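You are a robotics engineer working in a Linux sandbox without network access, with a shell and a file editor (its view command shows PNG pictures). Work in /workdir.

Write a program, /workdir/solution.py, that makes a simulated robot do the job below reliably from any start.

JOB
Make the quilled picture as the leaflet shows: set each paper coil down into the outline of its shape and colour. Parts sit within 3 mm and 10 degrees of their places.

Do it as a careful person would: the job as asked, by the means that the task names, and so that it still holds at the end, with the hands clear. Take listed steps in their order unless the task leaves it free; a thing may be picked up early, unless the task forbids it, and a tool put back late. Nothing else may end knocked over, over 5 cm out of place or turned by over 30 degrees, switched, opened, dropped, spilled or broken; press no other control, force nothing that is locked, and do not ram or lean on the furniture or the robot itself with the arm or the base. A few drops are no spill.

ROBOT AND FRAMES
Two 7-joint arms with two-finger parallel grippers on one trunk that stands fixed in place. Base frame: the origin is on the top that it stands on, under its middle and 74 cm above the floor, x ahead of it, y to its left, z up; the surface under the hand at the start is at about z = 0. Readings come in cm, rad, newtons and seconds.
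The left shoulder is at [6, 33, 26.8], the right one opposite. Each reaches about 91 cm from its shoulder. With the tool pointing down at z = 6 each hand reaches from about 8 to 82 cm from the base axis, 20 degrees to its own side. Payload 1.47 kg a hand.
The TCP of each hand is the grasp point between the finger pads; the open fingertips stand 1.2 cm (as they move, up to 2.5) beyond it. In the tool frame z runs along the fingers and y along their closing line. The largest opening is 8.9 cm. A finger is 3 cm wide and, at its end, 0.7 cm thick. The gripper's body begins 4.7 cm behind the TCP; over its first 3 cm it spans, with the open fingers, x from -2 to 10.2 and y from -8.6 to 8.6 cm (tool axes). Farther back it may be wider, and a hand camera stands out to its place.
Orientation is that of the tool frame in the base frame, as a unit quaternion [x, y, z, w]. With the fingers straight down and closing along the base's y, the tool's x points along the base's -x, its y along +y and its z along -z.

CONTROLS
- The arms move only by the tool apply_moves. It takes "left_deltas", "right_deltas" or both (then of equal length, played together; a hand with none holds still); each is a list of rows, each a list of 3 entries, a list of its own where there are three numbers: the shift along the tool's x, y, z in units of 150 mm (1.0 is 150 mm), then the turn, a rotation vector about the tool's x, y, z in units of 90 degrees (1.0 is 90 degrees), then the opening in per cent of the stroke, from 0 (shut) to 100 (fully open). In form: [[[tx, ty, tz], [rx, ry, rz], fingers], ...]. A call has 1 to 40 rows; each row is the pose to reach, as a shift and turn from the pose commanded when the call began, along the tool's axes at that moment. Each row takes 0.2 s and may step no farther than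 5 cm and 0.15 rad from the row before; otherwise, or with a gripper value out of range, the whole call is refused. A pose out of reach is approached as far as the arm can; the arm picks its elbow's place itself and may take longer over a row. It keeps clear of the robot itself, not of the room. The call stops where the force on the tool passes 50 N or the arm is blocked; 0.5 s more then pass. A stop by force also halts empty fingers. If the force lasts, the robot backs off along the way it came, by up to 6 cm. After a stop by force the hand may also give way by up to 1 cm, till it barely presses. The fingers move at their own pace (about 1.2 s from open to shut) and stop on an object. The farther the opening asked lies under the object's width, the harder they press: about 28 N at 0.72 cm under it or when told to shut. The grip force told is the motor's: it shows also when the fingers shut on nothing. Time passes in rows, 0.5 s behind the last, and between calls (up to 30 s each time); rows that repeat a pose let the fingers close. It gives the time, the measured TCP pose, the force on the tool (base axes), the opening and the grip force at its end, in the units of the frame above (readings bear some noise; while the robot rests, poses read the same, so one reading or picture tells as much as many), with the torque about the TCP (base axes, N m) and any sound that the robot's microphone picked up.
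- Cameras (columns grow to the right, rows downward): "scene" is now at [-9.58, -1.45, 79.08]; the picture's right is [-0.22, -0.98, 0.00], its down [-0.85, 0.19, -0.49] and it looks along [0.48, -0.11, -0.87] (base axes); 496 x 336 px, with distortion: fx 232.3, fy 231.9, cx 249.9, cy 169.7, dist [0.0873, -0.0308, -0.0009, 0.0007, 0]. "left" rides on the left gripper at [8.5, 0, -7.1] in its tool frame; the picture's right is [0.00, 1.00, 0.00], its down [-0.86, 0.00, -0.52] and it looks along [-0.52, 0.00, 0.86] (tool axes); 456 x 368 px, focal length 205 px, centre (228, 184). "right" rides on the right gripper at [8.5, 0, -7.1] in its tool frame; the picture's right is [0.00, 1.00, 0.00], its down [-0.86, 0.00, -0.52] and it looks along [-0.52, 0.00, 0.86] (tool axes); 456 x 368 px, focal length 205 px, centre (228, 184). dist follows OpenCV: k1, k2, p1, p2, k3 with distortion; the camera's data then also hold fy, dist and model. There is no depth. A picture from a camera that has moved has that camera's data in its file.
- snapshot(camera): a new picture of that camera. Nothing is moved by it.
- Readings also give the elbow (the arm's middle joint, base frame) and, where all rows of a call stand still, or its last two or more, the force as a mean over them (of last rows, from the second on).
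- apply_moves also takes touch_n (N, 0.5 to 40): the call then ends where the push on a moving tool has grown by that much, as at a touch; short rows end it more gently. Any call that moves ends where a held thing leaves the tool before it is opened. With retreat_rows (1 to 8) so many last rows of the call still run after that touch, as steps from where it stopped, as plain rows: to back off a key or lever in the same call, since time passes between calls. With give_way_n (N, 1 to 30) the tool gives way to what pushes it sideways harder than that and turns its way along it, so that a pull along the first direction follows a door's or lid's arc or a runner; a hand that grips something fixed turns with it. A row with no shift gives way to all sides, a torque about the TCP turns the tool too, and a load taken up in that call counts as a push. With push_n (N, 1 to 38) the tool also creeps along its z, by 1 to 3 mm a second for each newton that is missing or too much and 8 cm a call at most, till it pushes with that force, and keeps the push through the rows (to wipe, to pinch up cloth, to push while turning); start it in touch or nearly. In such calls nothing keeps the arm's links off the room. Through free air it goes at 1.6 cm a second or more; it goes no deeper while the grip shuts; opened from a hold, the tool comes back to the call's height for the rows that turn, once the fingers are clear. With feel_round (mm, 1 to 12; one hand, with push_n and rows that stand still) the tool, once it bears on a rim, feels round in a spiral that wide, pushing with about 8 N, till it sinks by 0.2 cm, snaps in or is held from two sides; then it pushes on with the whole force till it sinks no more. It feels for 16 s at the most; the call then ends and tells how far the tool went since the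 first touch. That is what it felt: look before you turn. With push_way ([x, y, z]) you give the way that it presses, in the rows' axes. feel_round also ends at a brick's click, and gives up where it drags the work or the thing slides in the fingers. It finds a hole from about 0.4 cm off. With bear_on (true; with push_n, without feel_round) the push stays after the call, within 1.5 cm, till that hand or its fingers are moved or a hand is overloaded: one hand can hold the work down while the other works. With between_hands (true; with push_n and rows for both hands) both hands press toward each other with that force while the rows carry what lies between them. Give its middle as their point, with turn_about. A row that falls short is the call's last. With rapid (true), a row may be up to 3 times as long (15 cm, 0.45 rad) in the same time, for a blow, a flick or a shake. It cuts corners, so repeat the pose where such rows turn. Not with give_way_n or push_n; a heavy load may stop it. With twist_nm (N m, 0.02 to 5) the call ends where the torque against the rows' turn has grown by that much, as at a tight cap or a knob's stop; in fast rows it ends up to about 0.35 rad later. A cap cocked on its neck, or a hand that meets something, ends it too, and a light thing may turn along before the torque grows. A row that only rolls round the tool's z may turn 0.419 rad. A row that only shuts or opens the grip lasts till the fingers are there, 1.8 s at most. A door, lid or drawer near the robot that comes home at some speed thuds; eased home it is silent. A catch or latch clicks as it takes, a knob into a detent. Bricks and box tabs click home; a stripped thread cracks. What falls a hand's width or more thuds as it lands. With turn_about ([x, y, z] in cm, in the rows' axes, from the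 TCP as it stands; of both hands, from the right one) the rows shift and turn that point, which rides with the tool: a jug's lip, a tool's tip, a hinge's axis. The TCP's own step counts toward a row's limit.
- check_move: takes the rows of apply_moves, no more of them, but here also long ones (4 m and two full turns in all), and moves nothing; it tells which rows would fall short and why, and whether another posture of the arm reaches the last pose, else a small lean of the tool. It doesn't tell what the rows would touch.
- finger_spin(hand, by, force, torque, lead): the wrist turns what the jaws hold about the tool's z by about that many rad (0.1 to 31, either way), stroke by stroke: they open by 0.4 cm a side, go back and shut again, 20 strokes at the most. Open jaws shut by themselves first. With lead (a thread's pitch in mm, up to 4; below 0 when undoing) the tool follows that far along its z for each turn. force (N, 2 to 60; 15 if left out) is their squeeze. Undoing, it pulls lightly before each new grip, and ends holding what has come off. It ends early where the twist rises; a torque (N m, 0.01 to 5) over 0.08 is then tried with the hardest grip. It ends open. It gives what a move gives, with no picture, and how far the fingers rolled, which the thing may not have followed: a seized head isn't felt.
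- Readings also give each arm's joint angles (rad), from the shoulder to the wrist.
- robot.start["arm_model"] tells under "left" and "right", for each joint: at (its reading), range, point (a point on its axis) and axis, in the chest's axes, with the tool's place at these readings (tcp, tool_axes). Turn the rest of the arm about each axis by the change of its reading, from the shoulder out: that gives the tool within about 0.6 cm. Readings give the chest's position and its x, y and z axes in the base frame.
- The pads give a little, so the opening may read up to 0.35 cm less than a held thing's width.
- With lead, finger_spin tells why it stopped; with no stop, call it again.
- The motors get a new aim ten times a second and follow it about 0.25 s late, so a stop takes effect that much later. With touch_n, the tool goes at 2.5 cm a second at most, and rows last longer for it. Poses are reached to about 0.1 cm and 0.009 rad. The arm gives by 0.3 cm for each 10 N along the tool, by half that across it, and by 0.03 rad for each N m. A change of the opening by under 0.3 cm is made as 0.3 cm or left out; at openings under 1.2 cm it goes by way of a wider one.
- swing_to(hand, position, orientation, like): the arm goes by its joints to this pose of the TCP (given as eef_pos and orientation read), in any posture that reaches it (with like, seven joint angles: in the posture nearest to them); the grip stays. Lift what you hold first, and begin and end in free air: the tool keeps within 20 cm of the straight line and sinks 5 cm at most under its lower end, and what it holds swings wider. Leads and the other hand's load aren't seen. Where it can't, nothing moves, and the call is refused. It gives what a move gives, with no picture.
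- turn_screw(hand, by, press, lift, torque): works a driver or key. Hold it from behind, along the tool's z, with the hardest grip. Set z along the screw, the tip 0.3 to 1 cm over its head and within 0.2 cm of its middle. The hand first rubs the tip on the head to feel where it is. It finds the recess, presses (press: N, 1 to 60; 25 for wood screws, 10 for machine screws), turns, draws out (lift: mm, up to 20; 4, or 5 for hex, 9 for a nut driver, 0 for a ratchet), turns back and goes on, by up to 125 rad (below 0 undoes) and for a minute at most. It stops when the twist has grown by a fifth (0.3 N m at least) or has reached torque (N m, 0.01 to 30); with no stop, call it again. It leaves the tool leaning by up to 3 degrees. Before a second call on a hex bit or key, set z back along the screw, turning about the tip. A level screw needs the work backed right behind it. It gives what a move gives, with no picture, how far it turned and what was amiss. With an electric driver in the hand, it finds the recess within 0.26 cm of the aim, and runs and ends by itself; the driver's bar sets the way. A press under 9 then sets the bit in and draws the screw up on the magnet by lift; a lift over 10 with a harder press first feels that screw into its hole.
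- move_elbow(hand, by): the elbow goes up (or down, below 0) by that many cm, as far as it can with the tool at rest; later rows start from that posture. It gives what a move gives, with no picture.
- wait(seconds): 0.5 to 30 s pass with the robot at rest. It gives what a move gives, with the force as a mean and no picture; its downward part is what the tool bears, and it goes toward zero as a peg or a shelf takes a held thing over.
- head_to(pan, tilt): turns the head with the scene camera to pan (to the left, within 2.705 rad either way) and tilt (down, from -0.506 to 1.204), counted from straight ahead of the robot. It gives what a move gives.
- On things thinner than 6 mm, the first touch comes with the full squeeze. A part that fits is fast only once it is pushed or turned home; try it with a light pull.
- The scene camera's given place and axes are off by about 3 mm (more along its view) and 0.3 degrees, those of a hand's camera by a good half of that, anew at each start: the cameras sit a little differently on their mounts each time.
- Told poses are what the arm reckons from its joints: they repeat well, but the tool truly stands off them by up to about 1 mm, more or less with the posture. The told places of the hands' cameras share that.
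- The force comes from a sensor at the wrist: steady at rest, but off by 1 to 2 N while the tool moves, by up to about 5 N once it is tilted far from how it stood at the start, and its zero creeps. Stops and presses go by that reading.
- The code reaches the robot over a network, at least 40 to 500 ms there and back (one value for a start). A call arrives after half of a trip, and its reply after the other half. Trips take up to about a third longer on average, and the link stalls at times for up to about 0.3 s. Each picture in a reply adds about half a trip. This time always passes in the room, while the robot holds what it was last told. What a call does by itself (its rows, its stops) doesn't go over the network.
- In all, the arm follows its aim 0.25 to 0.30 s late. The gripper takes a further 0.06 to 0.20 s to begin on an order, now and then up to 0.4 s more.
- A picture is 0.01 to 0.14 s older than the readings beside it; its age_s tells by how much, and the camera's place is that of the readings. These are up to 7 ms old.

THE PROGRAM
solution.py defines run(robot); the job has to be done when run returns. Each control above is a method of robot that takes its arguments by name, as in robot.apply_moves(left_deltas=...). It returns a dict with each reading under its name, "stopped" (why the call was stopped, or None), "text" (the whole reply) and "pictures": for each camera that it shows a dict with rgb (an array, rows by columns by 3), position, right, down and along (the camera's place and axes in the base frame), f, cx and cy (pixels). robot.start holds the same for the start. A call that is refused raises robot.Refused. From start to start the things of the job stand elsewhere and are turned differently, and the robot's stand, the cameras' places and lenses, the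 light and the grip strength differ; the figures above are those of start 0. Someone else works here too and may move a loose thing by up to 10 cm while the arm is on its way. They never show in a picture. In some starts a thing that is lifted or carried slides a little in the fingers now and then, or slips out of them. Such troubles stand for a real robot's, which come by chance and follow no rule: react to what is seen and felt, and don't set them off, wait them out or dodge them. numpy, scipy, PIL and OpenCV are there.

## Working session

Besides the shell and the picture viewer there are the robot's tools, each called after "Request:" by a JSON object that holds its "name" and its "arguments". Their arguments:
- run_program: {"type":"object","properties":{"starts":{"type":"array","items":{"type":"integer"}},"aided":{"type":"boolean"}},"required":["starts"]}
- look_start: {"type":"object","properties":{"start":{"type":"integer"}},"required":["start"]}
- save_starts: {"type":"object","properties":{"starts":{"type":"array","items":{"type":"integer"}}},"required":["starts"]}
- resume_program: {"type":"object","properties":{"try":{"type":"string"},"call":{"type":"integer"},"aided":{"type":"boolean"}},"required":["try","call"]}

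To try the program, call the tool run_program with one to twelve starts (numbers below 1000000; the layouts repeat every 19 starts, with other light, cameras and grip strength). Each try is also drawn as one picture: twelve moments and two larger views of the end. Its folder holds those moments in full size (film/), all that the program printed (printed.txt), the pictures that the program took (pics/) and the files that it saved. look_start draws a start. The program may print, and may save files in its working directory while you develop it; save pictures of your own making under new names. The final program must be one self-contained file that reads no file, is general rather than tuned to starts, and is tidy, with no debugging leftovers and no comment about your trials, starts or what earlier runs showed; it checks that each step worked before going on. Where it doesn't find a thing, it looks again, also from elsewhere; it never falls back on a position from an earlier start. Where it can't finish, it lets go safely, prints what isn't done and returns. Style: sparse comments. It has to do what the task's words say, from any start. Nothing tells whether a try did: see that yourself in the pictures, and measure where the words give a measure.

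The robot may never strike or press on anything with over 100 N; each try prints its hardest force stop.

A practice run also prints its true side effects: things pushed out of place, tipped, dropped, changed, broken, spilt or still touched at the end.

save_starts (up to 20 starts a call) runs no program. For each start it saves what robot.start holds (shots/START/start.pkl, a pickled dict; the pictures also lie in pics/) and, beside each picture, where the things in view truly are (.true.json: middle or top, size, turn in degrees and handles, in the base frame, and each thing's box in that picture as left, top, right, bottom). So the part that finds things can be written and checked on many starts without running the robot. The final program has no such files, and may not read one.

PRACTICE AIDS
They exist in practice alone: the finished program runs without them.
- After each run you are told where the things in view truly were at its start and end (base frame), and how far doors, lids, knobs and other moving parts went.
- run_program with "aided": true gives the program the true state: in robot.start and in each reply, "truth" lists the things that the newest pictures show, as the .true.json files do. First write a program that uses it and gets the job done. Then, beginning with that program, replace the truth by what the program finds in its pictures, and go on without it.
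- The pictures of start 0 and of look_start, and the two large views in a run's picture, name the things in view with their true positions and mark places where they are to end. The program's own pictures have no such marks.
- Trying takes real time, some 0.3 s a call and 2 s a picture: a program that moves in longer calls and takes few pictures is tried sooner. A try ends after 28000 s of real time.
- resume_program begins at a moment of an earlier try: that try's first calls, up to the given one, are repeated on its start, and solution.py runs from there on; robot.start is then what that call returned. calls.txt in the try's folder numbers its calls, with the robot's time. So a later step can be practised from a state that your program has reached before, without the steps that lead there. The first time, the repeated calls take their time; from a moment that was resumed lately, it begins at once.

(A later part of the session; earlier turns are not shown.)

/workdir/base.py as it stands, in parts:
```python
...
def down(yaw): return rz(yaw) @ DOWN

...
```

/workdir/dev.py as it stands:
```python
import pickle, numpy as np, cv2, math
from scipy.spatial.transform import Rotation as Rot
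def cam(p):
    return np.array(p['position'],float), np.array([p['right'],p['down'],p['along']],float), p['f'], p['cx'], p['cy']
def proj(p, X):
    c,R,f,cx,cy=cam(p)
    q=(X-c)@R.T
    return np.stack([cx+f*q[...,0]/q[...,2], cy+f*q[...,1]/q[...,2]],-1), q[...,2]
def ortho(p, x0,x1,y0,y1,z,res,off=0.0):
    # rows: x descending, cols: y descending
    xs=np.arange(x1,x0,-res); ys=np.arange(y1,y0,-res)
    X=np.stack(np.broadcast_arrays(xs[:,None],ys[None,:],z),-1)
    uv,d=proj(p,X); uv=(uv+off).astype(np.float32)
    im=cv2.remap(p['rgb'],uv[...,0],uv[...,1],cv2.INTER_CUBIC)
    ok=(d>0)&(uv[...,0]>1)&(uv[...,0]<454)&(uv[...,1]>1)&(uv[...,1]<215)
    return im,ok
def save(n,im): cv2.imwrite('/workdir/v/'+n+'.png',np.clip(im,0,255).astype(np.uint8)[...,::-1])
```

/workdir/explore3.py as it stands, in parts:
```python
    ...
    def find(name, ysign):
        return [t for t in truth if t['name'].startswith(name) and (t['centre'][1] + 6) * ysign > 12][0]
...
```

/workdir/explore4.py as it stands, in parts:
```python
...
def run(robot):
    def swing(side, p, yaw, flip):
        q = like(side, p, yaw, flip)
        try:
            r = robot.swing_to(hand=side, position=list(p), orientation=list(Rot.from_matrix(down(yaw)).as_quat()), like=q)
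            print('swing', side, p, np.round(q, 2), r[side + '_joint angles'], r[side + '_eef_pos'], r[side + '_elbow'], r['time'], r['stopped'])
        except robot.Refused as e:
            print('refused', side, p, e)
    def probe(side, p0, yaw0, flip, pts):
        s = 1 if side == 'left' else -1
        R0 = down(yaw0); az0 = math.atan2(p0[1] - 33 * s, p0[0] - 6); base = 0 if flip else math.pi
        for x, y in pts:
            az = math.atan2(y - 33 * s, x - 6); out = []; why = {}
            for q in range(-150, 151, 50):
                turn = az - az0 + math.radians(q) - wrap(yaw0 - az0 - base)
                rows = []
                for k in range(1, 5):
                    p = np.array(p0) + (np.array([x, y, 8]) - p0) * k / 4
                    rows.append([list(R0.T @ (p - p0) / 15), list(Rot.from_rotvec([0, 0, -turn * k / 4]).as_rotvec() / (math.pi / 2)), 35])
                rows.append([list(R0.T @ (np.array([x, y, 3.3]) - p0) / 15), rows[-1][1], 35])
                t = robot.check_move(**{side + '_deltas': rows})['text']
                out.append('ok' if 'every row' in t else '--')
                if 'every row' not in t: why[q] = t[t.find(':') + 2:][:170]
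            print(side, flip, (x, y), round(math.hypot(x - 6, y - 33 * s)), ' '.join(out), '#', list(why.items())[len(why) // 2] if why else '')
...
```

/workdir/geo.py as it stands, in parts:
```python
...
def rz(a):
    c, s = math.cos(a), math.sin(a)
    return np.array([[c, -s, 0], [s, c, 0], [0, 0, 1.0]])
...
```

```bash
cd /workdir; sed -e "s/(1 is at the shoulder)//; s/another posture of the arm reaches the last pose/ALT/; s/no clear posture reaches the last pose from here/NONE/; s/the arm would meet the robot's body/BODY/" runs/005_start18/printed.txt | cut -c1-190 | head -64
```

```text
[-0.358, -0.684, 0.154, 2.285, 0.096, 1.536, 2.901]
[0.525, 0.201, 0.208, 1.742, -0.044, 1.203, -2.396]
swing right (38, -42, 22) [-0.27 -0.46  0.    2.51  0.    1.1  -1.62] [-0.23, -0.459, -0.04, 2.503, -0.019, 1.103, -1.6] [37.99, -42.04, 22.0] [-2.09, -31.29, 55.38] 10.3 None
swing left (32, 0, 14) [ 0.9  -0.04  0.    2.36  0.    0.82 -0.74] [0.654, -0.044, 0.25, 2.361, 0.012, 0.822, -0.745] [31.98, -0.04, 14.0] [8.21, 29.59, 56.3] 13.0 None
left 0 (6, -23) 56 -- -- -- -- -- -- -- # (0, 'row 3, 4, 5 (row 3: the arm would meet the other arm; short by 0.4 cm and 0.0 rad; NONE)')
left 0 (10, -22) 55 -- -- -- -- -- -- -- # (0, 'row 4, 5 (row 4: the arm would meet the other arm; short by 5.9 cm and 0.035 rad; NONE; it does with the tool turned by [-0.52')
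left 0 (13.4, -23.6) 57 -- -- -- -- -- -- -- # (0, 'row 4, 5 (row 4: the arm would meet the other arm; short by 5.4 cm and 0.035 rad; NONE; it does with the tool turned by [-0.20')
left 0 (8, -15) 48 ok ok ok ok ok -- ok # (100, 'row 4 (row 4: the arm would meet the other arm; short by 1.4 cm and 0.087 rad; ALT)')
left 0 (8.1, -17.2) 50 -- -- -- -- -- -- -- # (0, 'row 4, 5 (row 4: the arm would meet the other arm; short by 2.5 cm and 0.017 rad; NONE; it does with the tool turned by [-0.17')
left 0 (16, -31) 65 -- -- -- -- -- -- -- # (0, 'row 4, 5 (row 4: the arm would meet the other arm; short by 5.4 cm and 0.035 rad; NONE)')
left 0 (16.6, -29.9) 64 -- -- -- -- -- -- -- # (0, 'row 4, 5 (row 4: the arm would meet the other arm; short by 4.1 cm and 0.035 rad; NONE)')
left 0 (18, -26.3) 61 -- -- -- -- -- ok ok # (-50, "row 4, 5 (row 4: BODY; short by 3.7 cm and 0.07 rad; NONE; it does with the tool turned by [-0.")
left 0 (15, -19) 53 ok ok -- -- -- ok ok # (0, 'row 4 (row 4: the arm would meet the other arm; short by 0.7 cm and 0.0 rad; ALT)')
left 0 (22, -33) 68 ok -- ok ok ok ok ok # (-100, "row 4, 5 (row 4: BODY; short by 4.1 cm and 0.175 rad; NONE; it does with the tool turned by [-0")
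left 0 (22, -38) 73 -- -- -- -- -- -- -- # (0, 'row 4 (row 4: the arm is stretched; short by 0.6 cm and 0.0 rad; NONE; it does with the tool turned by [-0.262, -0.052, 0.0] r')
left 0 (21.3, -43.6) 78 -- -- -- -- -- -- -- # (0, 'row 4, 5 (row 4: the arm is stretched; short by 6.7 cm and 0.035 rad; NONE; it does with the tool turned by [-0.506, -0.105, 0')
left 0 (22.4, -30.5) 66 ok -- ok ok ok ok ok # (-100, "row 4, 5 (row 4: BODY; short by 2.4 cm and 0.105 rad; NONE; it does with the tool turned by [-0")
left 0 (26, -38) 74 -- -- -- -- -- -- -- # (0, 'row 4, 5 (row 4: the arm is stretched; short by 1.7 cm and 0.017 rad; NONE; it does with the tool turned by [-0.244, -0.07, 0.')
left 0 (28, -33) 70 ok ok ok ok ok ok ok # 
swing left (38, 42, 22) [-0.27 -0.46  0.    2.51  0.    1.1  -1.62] [-0.25, -0.463, -0.023, 2.506, -0.012, 1.098, -1.607] [38.0, 42.08, 21.99] [-2.19, 30.98, 55.4] 21.8 None
swing right (32, 0, 14) [ 0.9  -0.04  0.    2.36  0.    0.82 -0.74] [0.838, -0.044, 0.066, 2.361, 0.005, 0.822, -0.744] [31.96, -0.01, 14.03] [8.39, -29.8, 56.3] 24.0 None
right 0 (20.2, 32.5) 67 -- ok ok -- ok -- ok # (0, "row 5 (row 5: BODY; short by 1.9 cm and 0.0 rad; NONE; it does with the tool turned by [0.052, ")
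right 0 (20.1, 22.2) 57 ok ok ok ok ok ok ok # 
right 0 (24.3, 32.7) 68 ok ok ok ok ok ok ok # 
right 0 (25.4, 33.8) 70 ok ok ok ok ok ok ok # 
right 0 (26, -38) 21 -- -- ok ok ok ok ok # (-100, 'row 4, 5 (row 4: joint 2, 7 at its end ; short by 0.9 cm and 0.436 rad; ALT)')
right 0 (28, -33) 22 -- -- ok ok ok ok ok # (-100, 'row 4, 5 (row 4: joint 2, 7 at its end ; short by 0.8 cm and 0.436 rad; ALT)')
swing right (30, -25, 16) [ 0.32 -0.12  0.    2.39  3.   -0.88  1.82] [0.749, -0.138, -0.391, 2.389, 3.075, -0.881, 1.908] [30.0, -25.05, 16.0] [7.89, -33.91, 56.49] 31.5 None
right 1 (6, -23) 10 -- -- -- -- -- -- -- # (0, "row 3, 4, 5 (row 3: BODY; short by 5.9 cm and 0.716 rad; NONE)")
right 1 (10, -22) 12 -- -- -- -- -- -- -- # (0, "row 3, 4, 5 (row 3: BODY; short by 3.0 cm and 0.384 rad; NONE; it does with the tool turned by ")
right 1 (13.4, -23.6) 12 -- -- -- -- -- -- -- # (0, "row 3, 4, 5 (row 3: BODY; short by 1.6 cm and 0.209 rad; NONE; it does with the tool turned by ")
right 1 (8, -15) 18 ok ok ok ok -- -- -- # (100, 'row 3, 4, 5 (row 3: joint 5, 7 at its end ; short by 2.9 cm and 2.269 rad; ALT)')
right 1 (8.1, -17.2) 16 ok ok ok -- -- -- -- # (100, 'row 3, 4, 5 (row 3: joint 5, 7 at its end ; short by 2.9 cm and 2.234 rad; ALT)')
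right 1 (16, -31) 10 -- -- -- -- -- -- -- # (0, "row 3, 4, 5 (row 3: BODY; short by 0.9 cm and 0.087 rad; NONE)")
right 1 (16.6, -29.9) 11 -- -- -- -- -- -- -- # (0, "row 3, 4, 5 (row 3: BODY; short by 0.7 cm and 0.087 rad; NONE)")
right 1 (18, -26.3) 14 ok -- ok -- -- -- -- # (50, "row 3, 4, 5 (row 3: BODY; short by 0.5 cm and 0.105 rad; ALT)")
right 1 (15, -19) 17 ok ok ok -- -- -- -- # (100, 'row 3, 4, 5 (row 3: joint 5, 7 at its end ; short by 2.1 cm and 2.339 rad; ALT)')
right 1 (22, -33) 16 ok ok ok -- ok -- -- # (100, 'row 4, 5 (row 4: joint 5, 7 at its end ; short by 1.0 cm and 1.623 rad; ALT)')
right 1 (22, -38) 17 ok ok ok -- ok ok -- # (150, 'row 4, 5 (row 4: joint 5, 7 at its end ; short by 0.5 cm and 0.75 rad; ALT)')
right 1 (21.3, -43.6) 19 ok ok ok ok ok ok -- # (150, 'row 4, 5 (row 4: joint 5, 7 at its end ; short by 0.5 cm and 0.733 rad; ALT)')
right 1 (22.4, -30.5) 17 ok ok ok -- ok -- -- # (100, 'row 4, 5 (row 4: joint 5, 7 at its end ; short by 0.9 cm and 1.606 rad; ALT)')
right 1 (26, -38) 21 ok ok ok ok ok ok -- # (150, 'row 4, 5 (row 4: joint 5, 7 at its end ; short by 0.4 cm and 0.733 rad; ALT)')
right 1 (28, -33) 22 ok ok ok ok ok -- -- # (150, 'row 4, 5 (row 4: joint 5, 7 at its end ; short by 0.3 cm and 0.716 rad; ALT)')
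right 1 (35, -10) 37 -- ok ok ok ok -- -- # (100, 'row 4, 5 (row 4: joint 1, 7 at its end ; short by 1.8 cm and 1.92 rad; ALT)')
right 1 (40, 5) 51 -- -- -- -- -- -- -- # (0, 'row 4, 5 (row 4: joint 1 at its end ; short by 8.1 cm and 0.576 rad; ALT)')
swing right (30, -25, 16) [ 0.32 -0.12  0.    2.39 -3.   -0.88  1.82] [-0.171, -0.141, 0.449, 2.388, -3.063, -0.88, 1.728] [30.05, -25.0, 15.99] [6.91, -30.9, 56.5] 47.1 None
right -1 (6, -23) 10 -- -- -- -- -- -- -- # (0, "row 3, 4, 5 (row 3: BODY; short by 5.3 cm and 0.628 rad; NONE)")
right -1 (10, -22) 12 -- -- -- -- -- -- -- # (0, "row 3, 4, 5 (row 3: BODY; short by 2.4 cm and 0.297 rad; NONE; it does with the tool turned by ")
right -1 (13.4, -23.6) 12 -- -- -- -- -- -- -- # (0, "row 3, 4, 5 (row 3: BODY; short by 1.1 cm and 0.14 rad; NONE; it does with the tool turned by [")
right -1 (8, -15) 18 ok ok ok ok -- -- -- # (100, "row 3, 4, 5 (row 3: BODY; short by 1.6 cm and 1.257 rad; ALT)")
right -1 (8.1, -17.2) 16 -- ok ok -- -- -- -- # (50, "row 3, 4, 5 (row 3: BODY; short by 5.3 cm and 0.82 rad; ALT)")
right -1 (16, -31) 10 -- -- -- -- -- -- -- # (0, "row 3, 4, 5 (row 3: BODY; short by 0.5 cm and 0.052 rad; NONE)")
right -1 (16.6, -29.9) 11 -- -- -- -- -- -- -- # (0, "row 3, 4, 5 (row 3: BODY; short by 0.3 cm and 0.035 rad; NONE)")
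right -1 (18, -26.3) 14 ok -- ok -- -- -- -- # (50, "row 3, 4, 5 (row 3: BODY; short by 0.7 cm and 0.14 rad; ALT)")
right -1 (15, -19) 17 ok ok ok -- -- -- -- # (100, "row 3, 4, 5 (row 3: BODY; short by 0.7 cm and 0.855 rad; ALT)")
right -1 (22, -33) 16 ok ok ok -- ok -- -- # (100, "row 4, 5 (row 4: BODY; short by 0.4 cm and 0.698 rad; ALT)")
right -1 (22, -38) 17 ok ok ok -- ok ok -- # (150, "row 5 (row 5: BODY; short by 2.4 cm and 0.0 rad; ALT)")
right -1 (21.3, -43.6) 19 ok ok ok ok ok -- ok # (100, 'row 5 (row 5: joint 5 at its end ; short by 0.6 cm and 0.0 rad; ALT)')
right -1 (22.4, -30.5) 17 ok ok ok -- ok -- -- # (100, "row 4, 5 (row 4: BODY; short by 0.3 cm and 0.611 rad; ALT)")
right -1 (26, -38) 21 ok ok ok ok ok -- ok # (100, 'row 5 (row 5: joint 5 at its end ; short by 1.9 cm and 0.0 rad; ALT)')
right -1 (28, -33) 22 ok ok ok ok ok ok ok # 
right -1 (35, -10) 37 ok ok ok ok ok -- -- # (150, 'row 3, 4 (row 3: joint 6, 7 at its end ; short by 0.5 cm and 0.454 rad; ALT)')
right -1 (40, 5) 51 ok ok ok ok -- -- -- # (100, 'row 4, 5 (row 4: joint 6, 7 at its end ; short by 1.1 cm and 0.646 rad; ALT)')
swing right (38, -42, 22) [-0.27 -0.46  0.    2.51  0.    1.1  -1.62] [-0.241, -0.461, -0.031, 2.503, -0.012, 1.1, -1.606] [38.06, -42.0, 22.02] [-2.08, -31.2, 55.4] 59.6 None
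```

```bash
cd /workdir && python3 - <<'EOF'
s=open('explore4.py').read()
head=s[:s.index("    def probe(")]
body='''
    def short(t):
        if 'every row' in t: return 'ok'
        k = 'B' if 'body' in t else 'O' if 'other arm' in t else 'J' + t[t.find('joint') + 6:t.find(' at its')].replace(', ', '') if 'joint' in t else '?'
        return k + '@' + t[t.find('(row ') + 5] + ':' + t[t.find('short by') + 9:t.find(' cm')]
    robot.move_elbow(hand='right', by=20)
    robot.apply_moves(left_deltas=[[[0, 0, 0], [0, 0, 0], 40]] * 3, right_deltas=[[[0, 0, 0], [0, 0, 0], 40]] * 3)
    swing('left', (38, 42, 22), 1.8, 0)
    S = np.array([6, -33, 0.0])
    for flip, azd in ((0, 10), (0, 85), (-1, 55)):
        az = math.radians(azd); u = np.array([math.cos(az), math.sin(az), 0]); t = np.array([-u[1], u[0], 0])
        p0 = S + 27 * u + [0, 0, 12]
        for q in ((0, 45, -45, 90) if not flip else (30, 60)):
            yaw = az + math.pi + math.radians(q); R0 = down(yaw)
            swing('right', p0, yaw, flip)
            for r, tilts in ((9, (25, 32)), (10, (20, 26, 32)), (12, (15, 21, 27)), (15, (14, 20)), (18, (8, 14))):
                out = []
                for th in tilts:
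                    if flip: th -= 10
                    R = Rot.from_rotvec(t * math.radians(th)).as_matrix() @ R0
                    rv = list(Rot.from_matrix(R0.T @ R).as_rotvec() / (math.pi / 2))
                    p = S + r * u + [0, 0, 3.0]
                    rows = [[list(R0.T @ (x - p0) / 15), rv, 40] for x in (p0, p - 5 * R[:, 2], p)]
                    out.append('%d:%s' % (th, short(robot.check_move(right_deltas=rows)['text'])))
                print('  ', flip, azd, q, 'r', r, out)
'''
open('explore5.py','w').write(head+body)
EOF
cat base.py explore5.py > solution.py
```

```text
(no output)
```

Request:
{"name": "run_program", "arguments": {"starts": [2], "aided": true}}

```text
start 2: the program ran to its end; ended at 50 s after 133 calls; force stops 0; side effects: none; picture: runs/006_start2/film.png
truly, at the start (base frame, cm): framed quilling board middle [30.1, -4.7, 1.6], turned -91.0 degrees; brown round coil middle [33.8, 29.2, 1.3], turned -94.0 degrees; yellow petal coil middle [40.5, 14.7, 1.3], turned -71.0 degrees; orange petal coil middle [40.5, 21.9, 1.3], turned 107.0 degrees; yellow petal coil middle [26.9, 14.9, 1.3], turned -96.0 degrees; orange petal coil middle [33.2, -31.4, 1.3], turned 89.0 degrees; yellow petal coil middle [33.1, -38.6, 1.3], turned -82.0 degrees; orange petal coil middle [43.6, -24.4, 1.3], turned 118.0 degrees; yellow petal coil middle [26.5, -24.1, 1.3], turned -88.0 degrees; green leaf coil middle [33.7, 14.8, 1.3], turned 78.0 degrees; green leaf coil middle [20.1, 22.2, 1.3], turned -72.0 degrees; purple oval coil middle [40.0, -31.5, 1.3], turned 68.0 degrees; blue wing coil middle [20.0, -26.9, 1.3], turned -170.0 degrees; blue wing coil middle [33.3, -24.2, 1.3], turned 108.0 degrees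; pink wing coil middle [33.7, 22.0, 1.3], turned -104.0 degrees; pink wing coil middle [26.4, -31.3, 1.3], turned 109.0 degrees
truly, at the end (base frame, cm): framed quilling board middle [30.1, -4.7, 1.6], turned -91.0 degrees; brown round coil middle [33.8, 29.2, 1.3], turned -94.0 degrees; orange petal coil middle [26.3, -38.5, 1.3], turned 113.0 degrees; yellow petal coil middle [40.5, 14.7, 1.3], turned -71.0 degrees; orange petal coil middle [40.5, 21.9, 1.3], turned 107.0 degrees; yellow petal coil middle [26.9, 14.9, 1.3], turned -96.0 degrees; orange petal coil middle [33.2, -31.4, 1.3], turned 89.0 degrees; yellow petal coil middle [33.1, -38.6, 1.3], turned -82.0 degrees; orange petal coil middle [43.6, -24.4, 1.3], turned 118.0 degrees; yellow petal coil middle [26.5, -24.1, 1.3], turned -88.0 degrees; green leaf coil middle [33.7, 14.8, 1.3], turned 78.0 degrees; green leaf coil middle [20.1, 22.2, 1.3], turned -72.0 degrees; purple oval coil middle [40.0, -31.5, 1.3], turned 68.0 degrees; blue wing coil middle [20.0, -26.9, 1.3], turned -170.0 degrees; blue wing coil middle [33.3, -24.2, 1.3], turned 108.0 degrees; pink wing coil middle [33.7, 22.0, 1.3], turned -104.0 degrees
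ng right [ 8.35320505 -6.10274315 12.        ] [ 1.48 -0.55  0.    2.88  0.    0.81 -0.  ] [1.454, -0.548, 0.037, 2.873, 0.021, 0.819, -0.014] [8.34, -6.11, 12.01] [4.61, -43.7, 54.52] 26.3 None
   0 85 0 r 9 ['25:ok', '32:ok']
   0 85 0 r 10 ['20:ok', '26:ok', '32:ok']
   0 85 0 r 12 ['15:ok', '21:ok', '27:ok']
   0 85 0 r 15 ['14:ok', '20:ok']
   0 85 0 r 18 ['8:ok', '14:ok']
swing right [ 8.35320505 -6.10274315 12.        ] [ 1.48 -0.55  0.    2.88  0.    0.81 -0.79] [1.482, -0.552, 0.005, 2.878, -0.002, 0.815, -0.778] [8.37, -6.12, 11.99] [5.02, -43.81, 54.49] 29.6 None
   0 85 45 r 9 ['25:B@2:12.4', '32:B@2:12.6']
   0 85 45 r 10 ['20:ok', '26:B@2:11.5', '32:B@2:11.6']
   0 85 45 r 12 ['15:ok', '21:ok', '27:B@2:9.7']
   0 85 45 r 15 ['14:ok', '20:ok']
   0 85 45 r 18 ['8:ok', '14:ok']
swing right [ 8.35320505 -6.10274315 12.        ] [ 1.48 -0.55  0.    2.88  0.    0.81  0.79] [1.445, -0.55, 0.042, 2.876, 0.03, 0.817, 0.764] [8.38, -6.13, 11.97] [4.4, -43.69, 54.52] 33.8 None
   0 85 -45 r 9 ['25:B@3:3.5', '32:B@3:2.9']
   0 85 -45 r 10 ['20:ok', '26:ok', '32:ok']
   0 85 -45 r 12 ['15:ok', '21:ok', '27:ok']
   0 85 -45 r 15 ['14:ok', '20:ok']
   0 85 -45 r 18 ['8:ok', '14:ok']
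swing right [ 8.35320505 -6.10274315 12.        ] [ 1.48 -0.55  0.    2.88  0.    0.81 -1.57] [1.484, -0.553, -0.003, 2.88, 0.002, 0.813, -1.578] [8.39, -6.13, 11.98] [5.12, -43.92, 54.5] 38.9 None
   0 85 90 r 9 ['25:B@1:0.0', '32:B@1:0.0']
   0 85 90 r 10 ['20:B@1:0.0', '26:B@1:0.0', '32:B@1:0.0']
   0 85 90 r 12 ['15:ok', '21:B@1:0.0', '27:B@1:0.0']
   0 85 90 r 15 ['14:ok', '20:B@1:0.0']
   0 85 90 r 18 ['8:ok', '14:ok']
swing right [ 21.48656378 -10.8828948   12.        ] [ 0.96  0.    0.    2.38 -3.   -0.76  2.62] [-0.757, -0.555, 1.395, 2.445, -2.443, -0.935, 1.803] [21.47, -10.9, 12.0] [-1.11, -19.21, 52.2] 45.1 None
   -1 55 30 r 9 ['15:B@2:3.1', '22:B@3:3.9']
   -1 55 30 r 10 ['10:B@2:4.0', '16:B@2:1.5', '22:ok']
   -1 55 30 r 12 ['5:B@2:3.8', '11:B@3:1.5', '17:ok']
   -1 55 30 r 15 ['4:B@3:0.9', '10:ok']
   -1 55 30 r 18 ['-2:ok', '4:ok']
swing right [ 21.48656378 -10.8828948   12.        ] [ 0.96  0.    0.    2.38 -3.   -0.76  2.09] [-0.731, -0.445, 1.421, 2.426, -2.553, -0.876, 1.407] [21.46, -10.9, 11.97] [0.6, -21.2, 53.6] 48.0 None
   -1 55 60 r 9 ['15:B@2:4.0', '22:B@2:0.4']
   -1 55 60 r 10 ['10:B@2:5.1', '16:B@2:2.4', '22:B@3:3.3']
   -1 55 60 r 12 ['5:B@2:3.5', '11:B@2:2.6', '17:ok']
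   -1 55 60 r 15 ['4:B@2:0.9', '10:ok']
   -1 55 60 r 18 ['-2:ok', '4:ok']
```

```bash
cd /workdir; cut -c1-200 runs/006_start2/printed.txt | sed -e "s/'//g" | grep -v '^swing' | paste - - - - - | sed -e 's/\t *-\?[01] [0-9]* -\?[0-9]* / /g'
```

```text
   0 10 0 r 9 [25:B@3:4.1, 32:B@3:3.5] r 10 [20:ok, 26:ok, 32:ok] r 12 [15:ok, 21:ok, 27:ok] r 15 [14:ok, 20:ok] r 18 [8:ok, 14:ok]
   0 10 45 r 9 [25:B@2:0.9, 32:B@2:0.5] r 10 [20:B@3:5.1, 26:B@3:4.5, 32:B@3:3.9] r 12 [15:ok, 21:ok, 27:ok] r 15 [14:ok, 20:ok] r 18 [8:ok, 14:ok]
   0 10 -45 r 9 [25:B@2:1.0, 32:B@2:0.5] r 10 [20:B@3:5.0, 26:B@3:4.7, 32:B@3:4.1] r 12 [15:ok, 21:ok, 27:ok] r 15 [14:ok, 20:ok] r 18 [8:ok, 14:ok]
   0 10 90 r 9 [25:B@2:1.0, 32:B@2:0.5] r 10 [20:B@2:0.4, 26:B@3:4.8, 32:B@3:3.9] r 12 [15:J4@3:3.4, 21:B@3:0.8, 27:ok] r 15 [14:ok, 20:ok] r 18 [8:ok, 14:ok]
   0 85 0 r 9 [25:ok, 32:ok] r 10 [20:ok, 26:ok, 32:ok] r 12 [15:ok, 21:ok, 27:ok] r 15 [14:ok, 20:ok] r 18 [8:ok, 14:ok]
   0 85 45 r 9 [25:B@2:12.4, 32:B@2:12.6] r 10 [20:ok, 26:B@2:11.5, 32:B@2:11.6] r 12 [15:ok, 21:ok, 27:B@2:9.7] r 15 [14:ok, 20:ok] r 18 [8:ok, 14:ok]
   0 85 -45 r 9 [25:B@3:3.5, 32:B@3:2.9] r 10 [20:ok, 26:ok, 32:ok] r 12 [15:ok, 21:ok, 27:ok] r 15 [14:ok, 20:ok] r 18 [8:ok, 14:ok]
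   0 85 90 r 9 [25:B@1:0.0, 32:B@1:0.0] r 10 [20:B@1:0.0, 26:B@1:0.0, 32:B@1:0.0] r 12 [15:ok, 21:B@1:0.0, 27:B@1:0.0] r 15 [14:ok, 20:B@1:0.0] r 18 [8:ok, 14:ok]
   -1 55 30 r 9 [15:B@2:3.1, 22:B@3:3.9] r 10 [10:B@2:4.0, 16:B@2:1.5, 22:ok] r 12 [5:B@2:3.8, 11:B@3:1.5, 17:ok] r 15 [4:B@3:0.9, 10:ok] r 18 [-2:ok, 4:ok]
   -1 55 60 r 9 [15:B@2:4.0, 22:B@2:0.4] r 10 [10:B@2:5.1, 16:B@2:2.4, 22:B@3:3.3] r 12 [5:B@2:3.5, 11:B@2:2.6, 17:ok] r 15 [4:B@2:0.9, 10:ok] r 18 [-2:ok, 4:ok]
```

```bash
cd /workdir && python3 - <<'EOF'
from geo import *
np.set_printoptions(precision=3,suppress=True,linewidth=150)
x,S,K=pickle.load(open('ba.pkl','rb'))
sl=x[6:63].reshape(-1,3); R=rz(-math.radians(0.29))[:2,:2]
for s,v in zip(S,sl):
    p=R@v[:2]; a=v[2]-math.radians(0.29)
    d=dict(zip(K,x[63:77].reshape(-1,2)))[s[0]]
    hub=p+(d[0]-d[1])/2*np.array([math.cos(a),math.sin(a)]) if K[s[0]][0]=='drop' else p
    print(s[0],hub,round(math.degrees(a),1))
log=pickle.load(open('runs/003_start0/log.pkl','rb'))
pts={'canvas':[(33,-8,2.1),(27,-8,2.1),(42,-7.5,2.1)],'frame':[(34,6.5,2.7),(24.8,-5,2.7),(44.2,-5,2.7)],'mat':[(34,9.5,.5),(28,10,.5),(22,0,.5),(38,-21.5,.5)],'wood':[(17,0,0),(17,-10,0),(52,-3,0)],'red':[(32.0,20.6,2.1),(25.0,13.5,2.1)]}
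for n,P in pts.items():
    out=[]
    for l in log:
        p=l[3]['pictures']['left']
        for X in P:
            uv,d=proj(p,np.array(X))
            if d>0 and 5<uv[0]<450 and 5<uv[1]<200:
                out.append(p['rgb'][int(uv[1])-1:int(uv[1])+2,int(uv[0])-1:int(uv[0])+2].reshape(-1,3).mean(0))
    if out:
        v=np.array(out); ch=v/v.sum(1,keepdims=True); print(n,len(v),np.median(ch,0),ch.std(0),np.percentile(v.mean(1),[0,25,50,75,100]))
print([int(l[3]['pictures']['left']['rgb'].mean()) for l in log])
print([int(l[3]['pictures']['left']['rgb'][355:365,180:280].mean()) for l in log])
p=pickle.load(open('shots/0/start.pkl','rb'))['pictures']['left']['rgb'].astype(float)
for n,(u,v) in {'red':(285,14),'red2':(325,74),'mat':(300,50),'wood':(420,120),'wood2':(350,220),'canvas':(130,60),'frame':(140,9),'trayrim':(400,95)}.items():
    c=p[v-2:v+3,u-2:u+3].reshape(-1,3).mean(0); m=p[45:55,295:305].reshape(-1,3).mean(0); c/=m; print(n,c/c.sum(),c.mean())
EOF
```

```text
brown [-4.829  1.949] -0.3
petal [-0.172  3.879] 22.5
petal [-2.901  6.598] 67.4
petal [-6.774  6.595] 112.9
petal [-9.479  3.867] 157.5
petal [-9.469  0.022] 202.5
petal [-6.74  -2.696] 247.5
petal [-2.901 -2.697] 292.5
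petal [-0.17   0.032] 337.6
leaf [-7.71  -6.654] -15.0
leaf [-1.711 -6.645] 15.1
body [6.576 3.962] 75.1
blue [3.866 6.47 ] 137.4
blue [10.177  4.796] 13.0
pink [3.59  2.692] -157.1
pink [8.536 1.374] -52.7
red [ 3.991 -4.041] -0.3
red [ 7.292 -3.232] -0.3
red [ 9.993 -5.432] -0.3
canvas 45 [0.352 0.338 0.31 ] [0.01  0.001 0.01 ] [ 67.704 101.778 162.259 168.444 194.741]
frame 36 [0.463 0.313 0.225] [0.038 0.005 0.034] [19.963 51.306 53.963 62.037 71.963]
mat 26 [0.342 0.334 0.324] [0.004 0.001 0.004] [ 52.926 130.167 135.944 139.204 147.926]
wood 5 [0.4   0.34  0.259] [0.016 0.001 0.016] [ 36.222  87.815  92.889 100.519 109.481]
red 1 [0.615 0.19  0.195] [0. 0. 0.] [65.037 65.037 65.037 65.037 65.037]
[98, 104, 94, 89, 82, 98, 82, 87, 96, 85, 92, 90, 89, 101, 105, 105, 78, 83, 92, 115, 108, 101, 102, 99, 91, 97, 97, 94, 92, 92, 93, 93, 90]
[128, 129, 127, 104, 103, 115, 99, 99, 104, 98, 113, 106, 105, 131, 140, 124, 104, 111, 102, 113, 108, 104, 131, 130, 121, 129, 130, 126, 124, 124, 126, 128, 125]
red [0.632 0.179 0.19 ] 0.43355250413367785
red2 [0.635 0.176 0.189] 0.4568511347934008
mat [0.333 0.334 0.333] 1.0016855401726938
wood [0.38  0.344 0.276] 0.8934589951076134
wood2 [0.39  0.342 0.268] 0.6666651970977151
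canvas [0.344 0.338 0.318] 1.081822964413625
frame [0.406 0.317 0.278] 0.33928248072547723
trayrim [0.393 0.343 0.264] 0.7333254598746896
```

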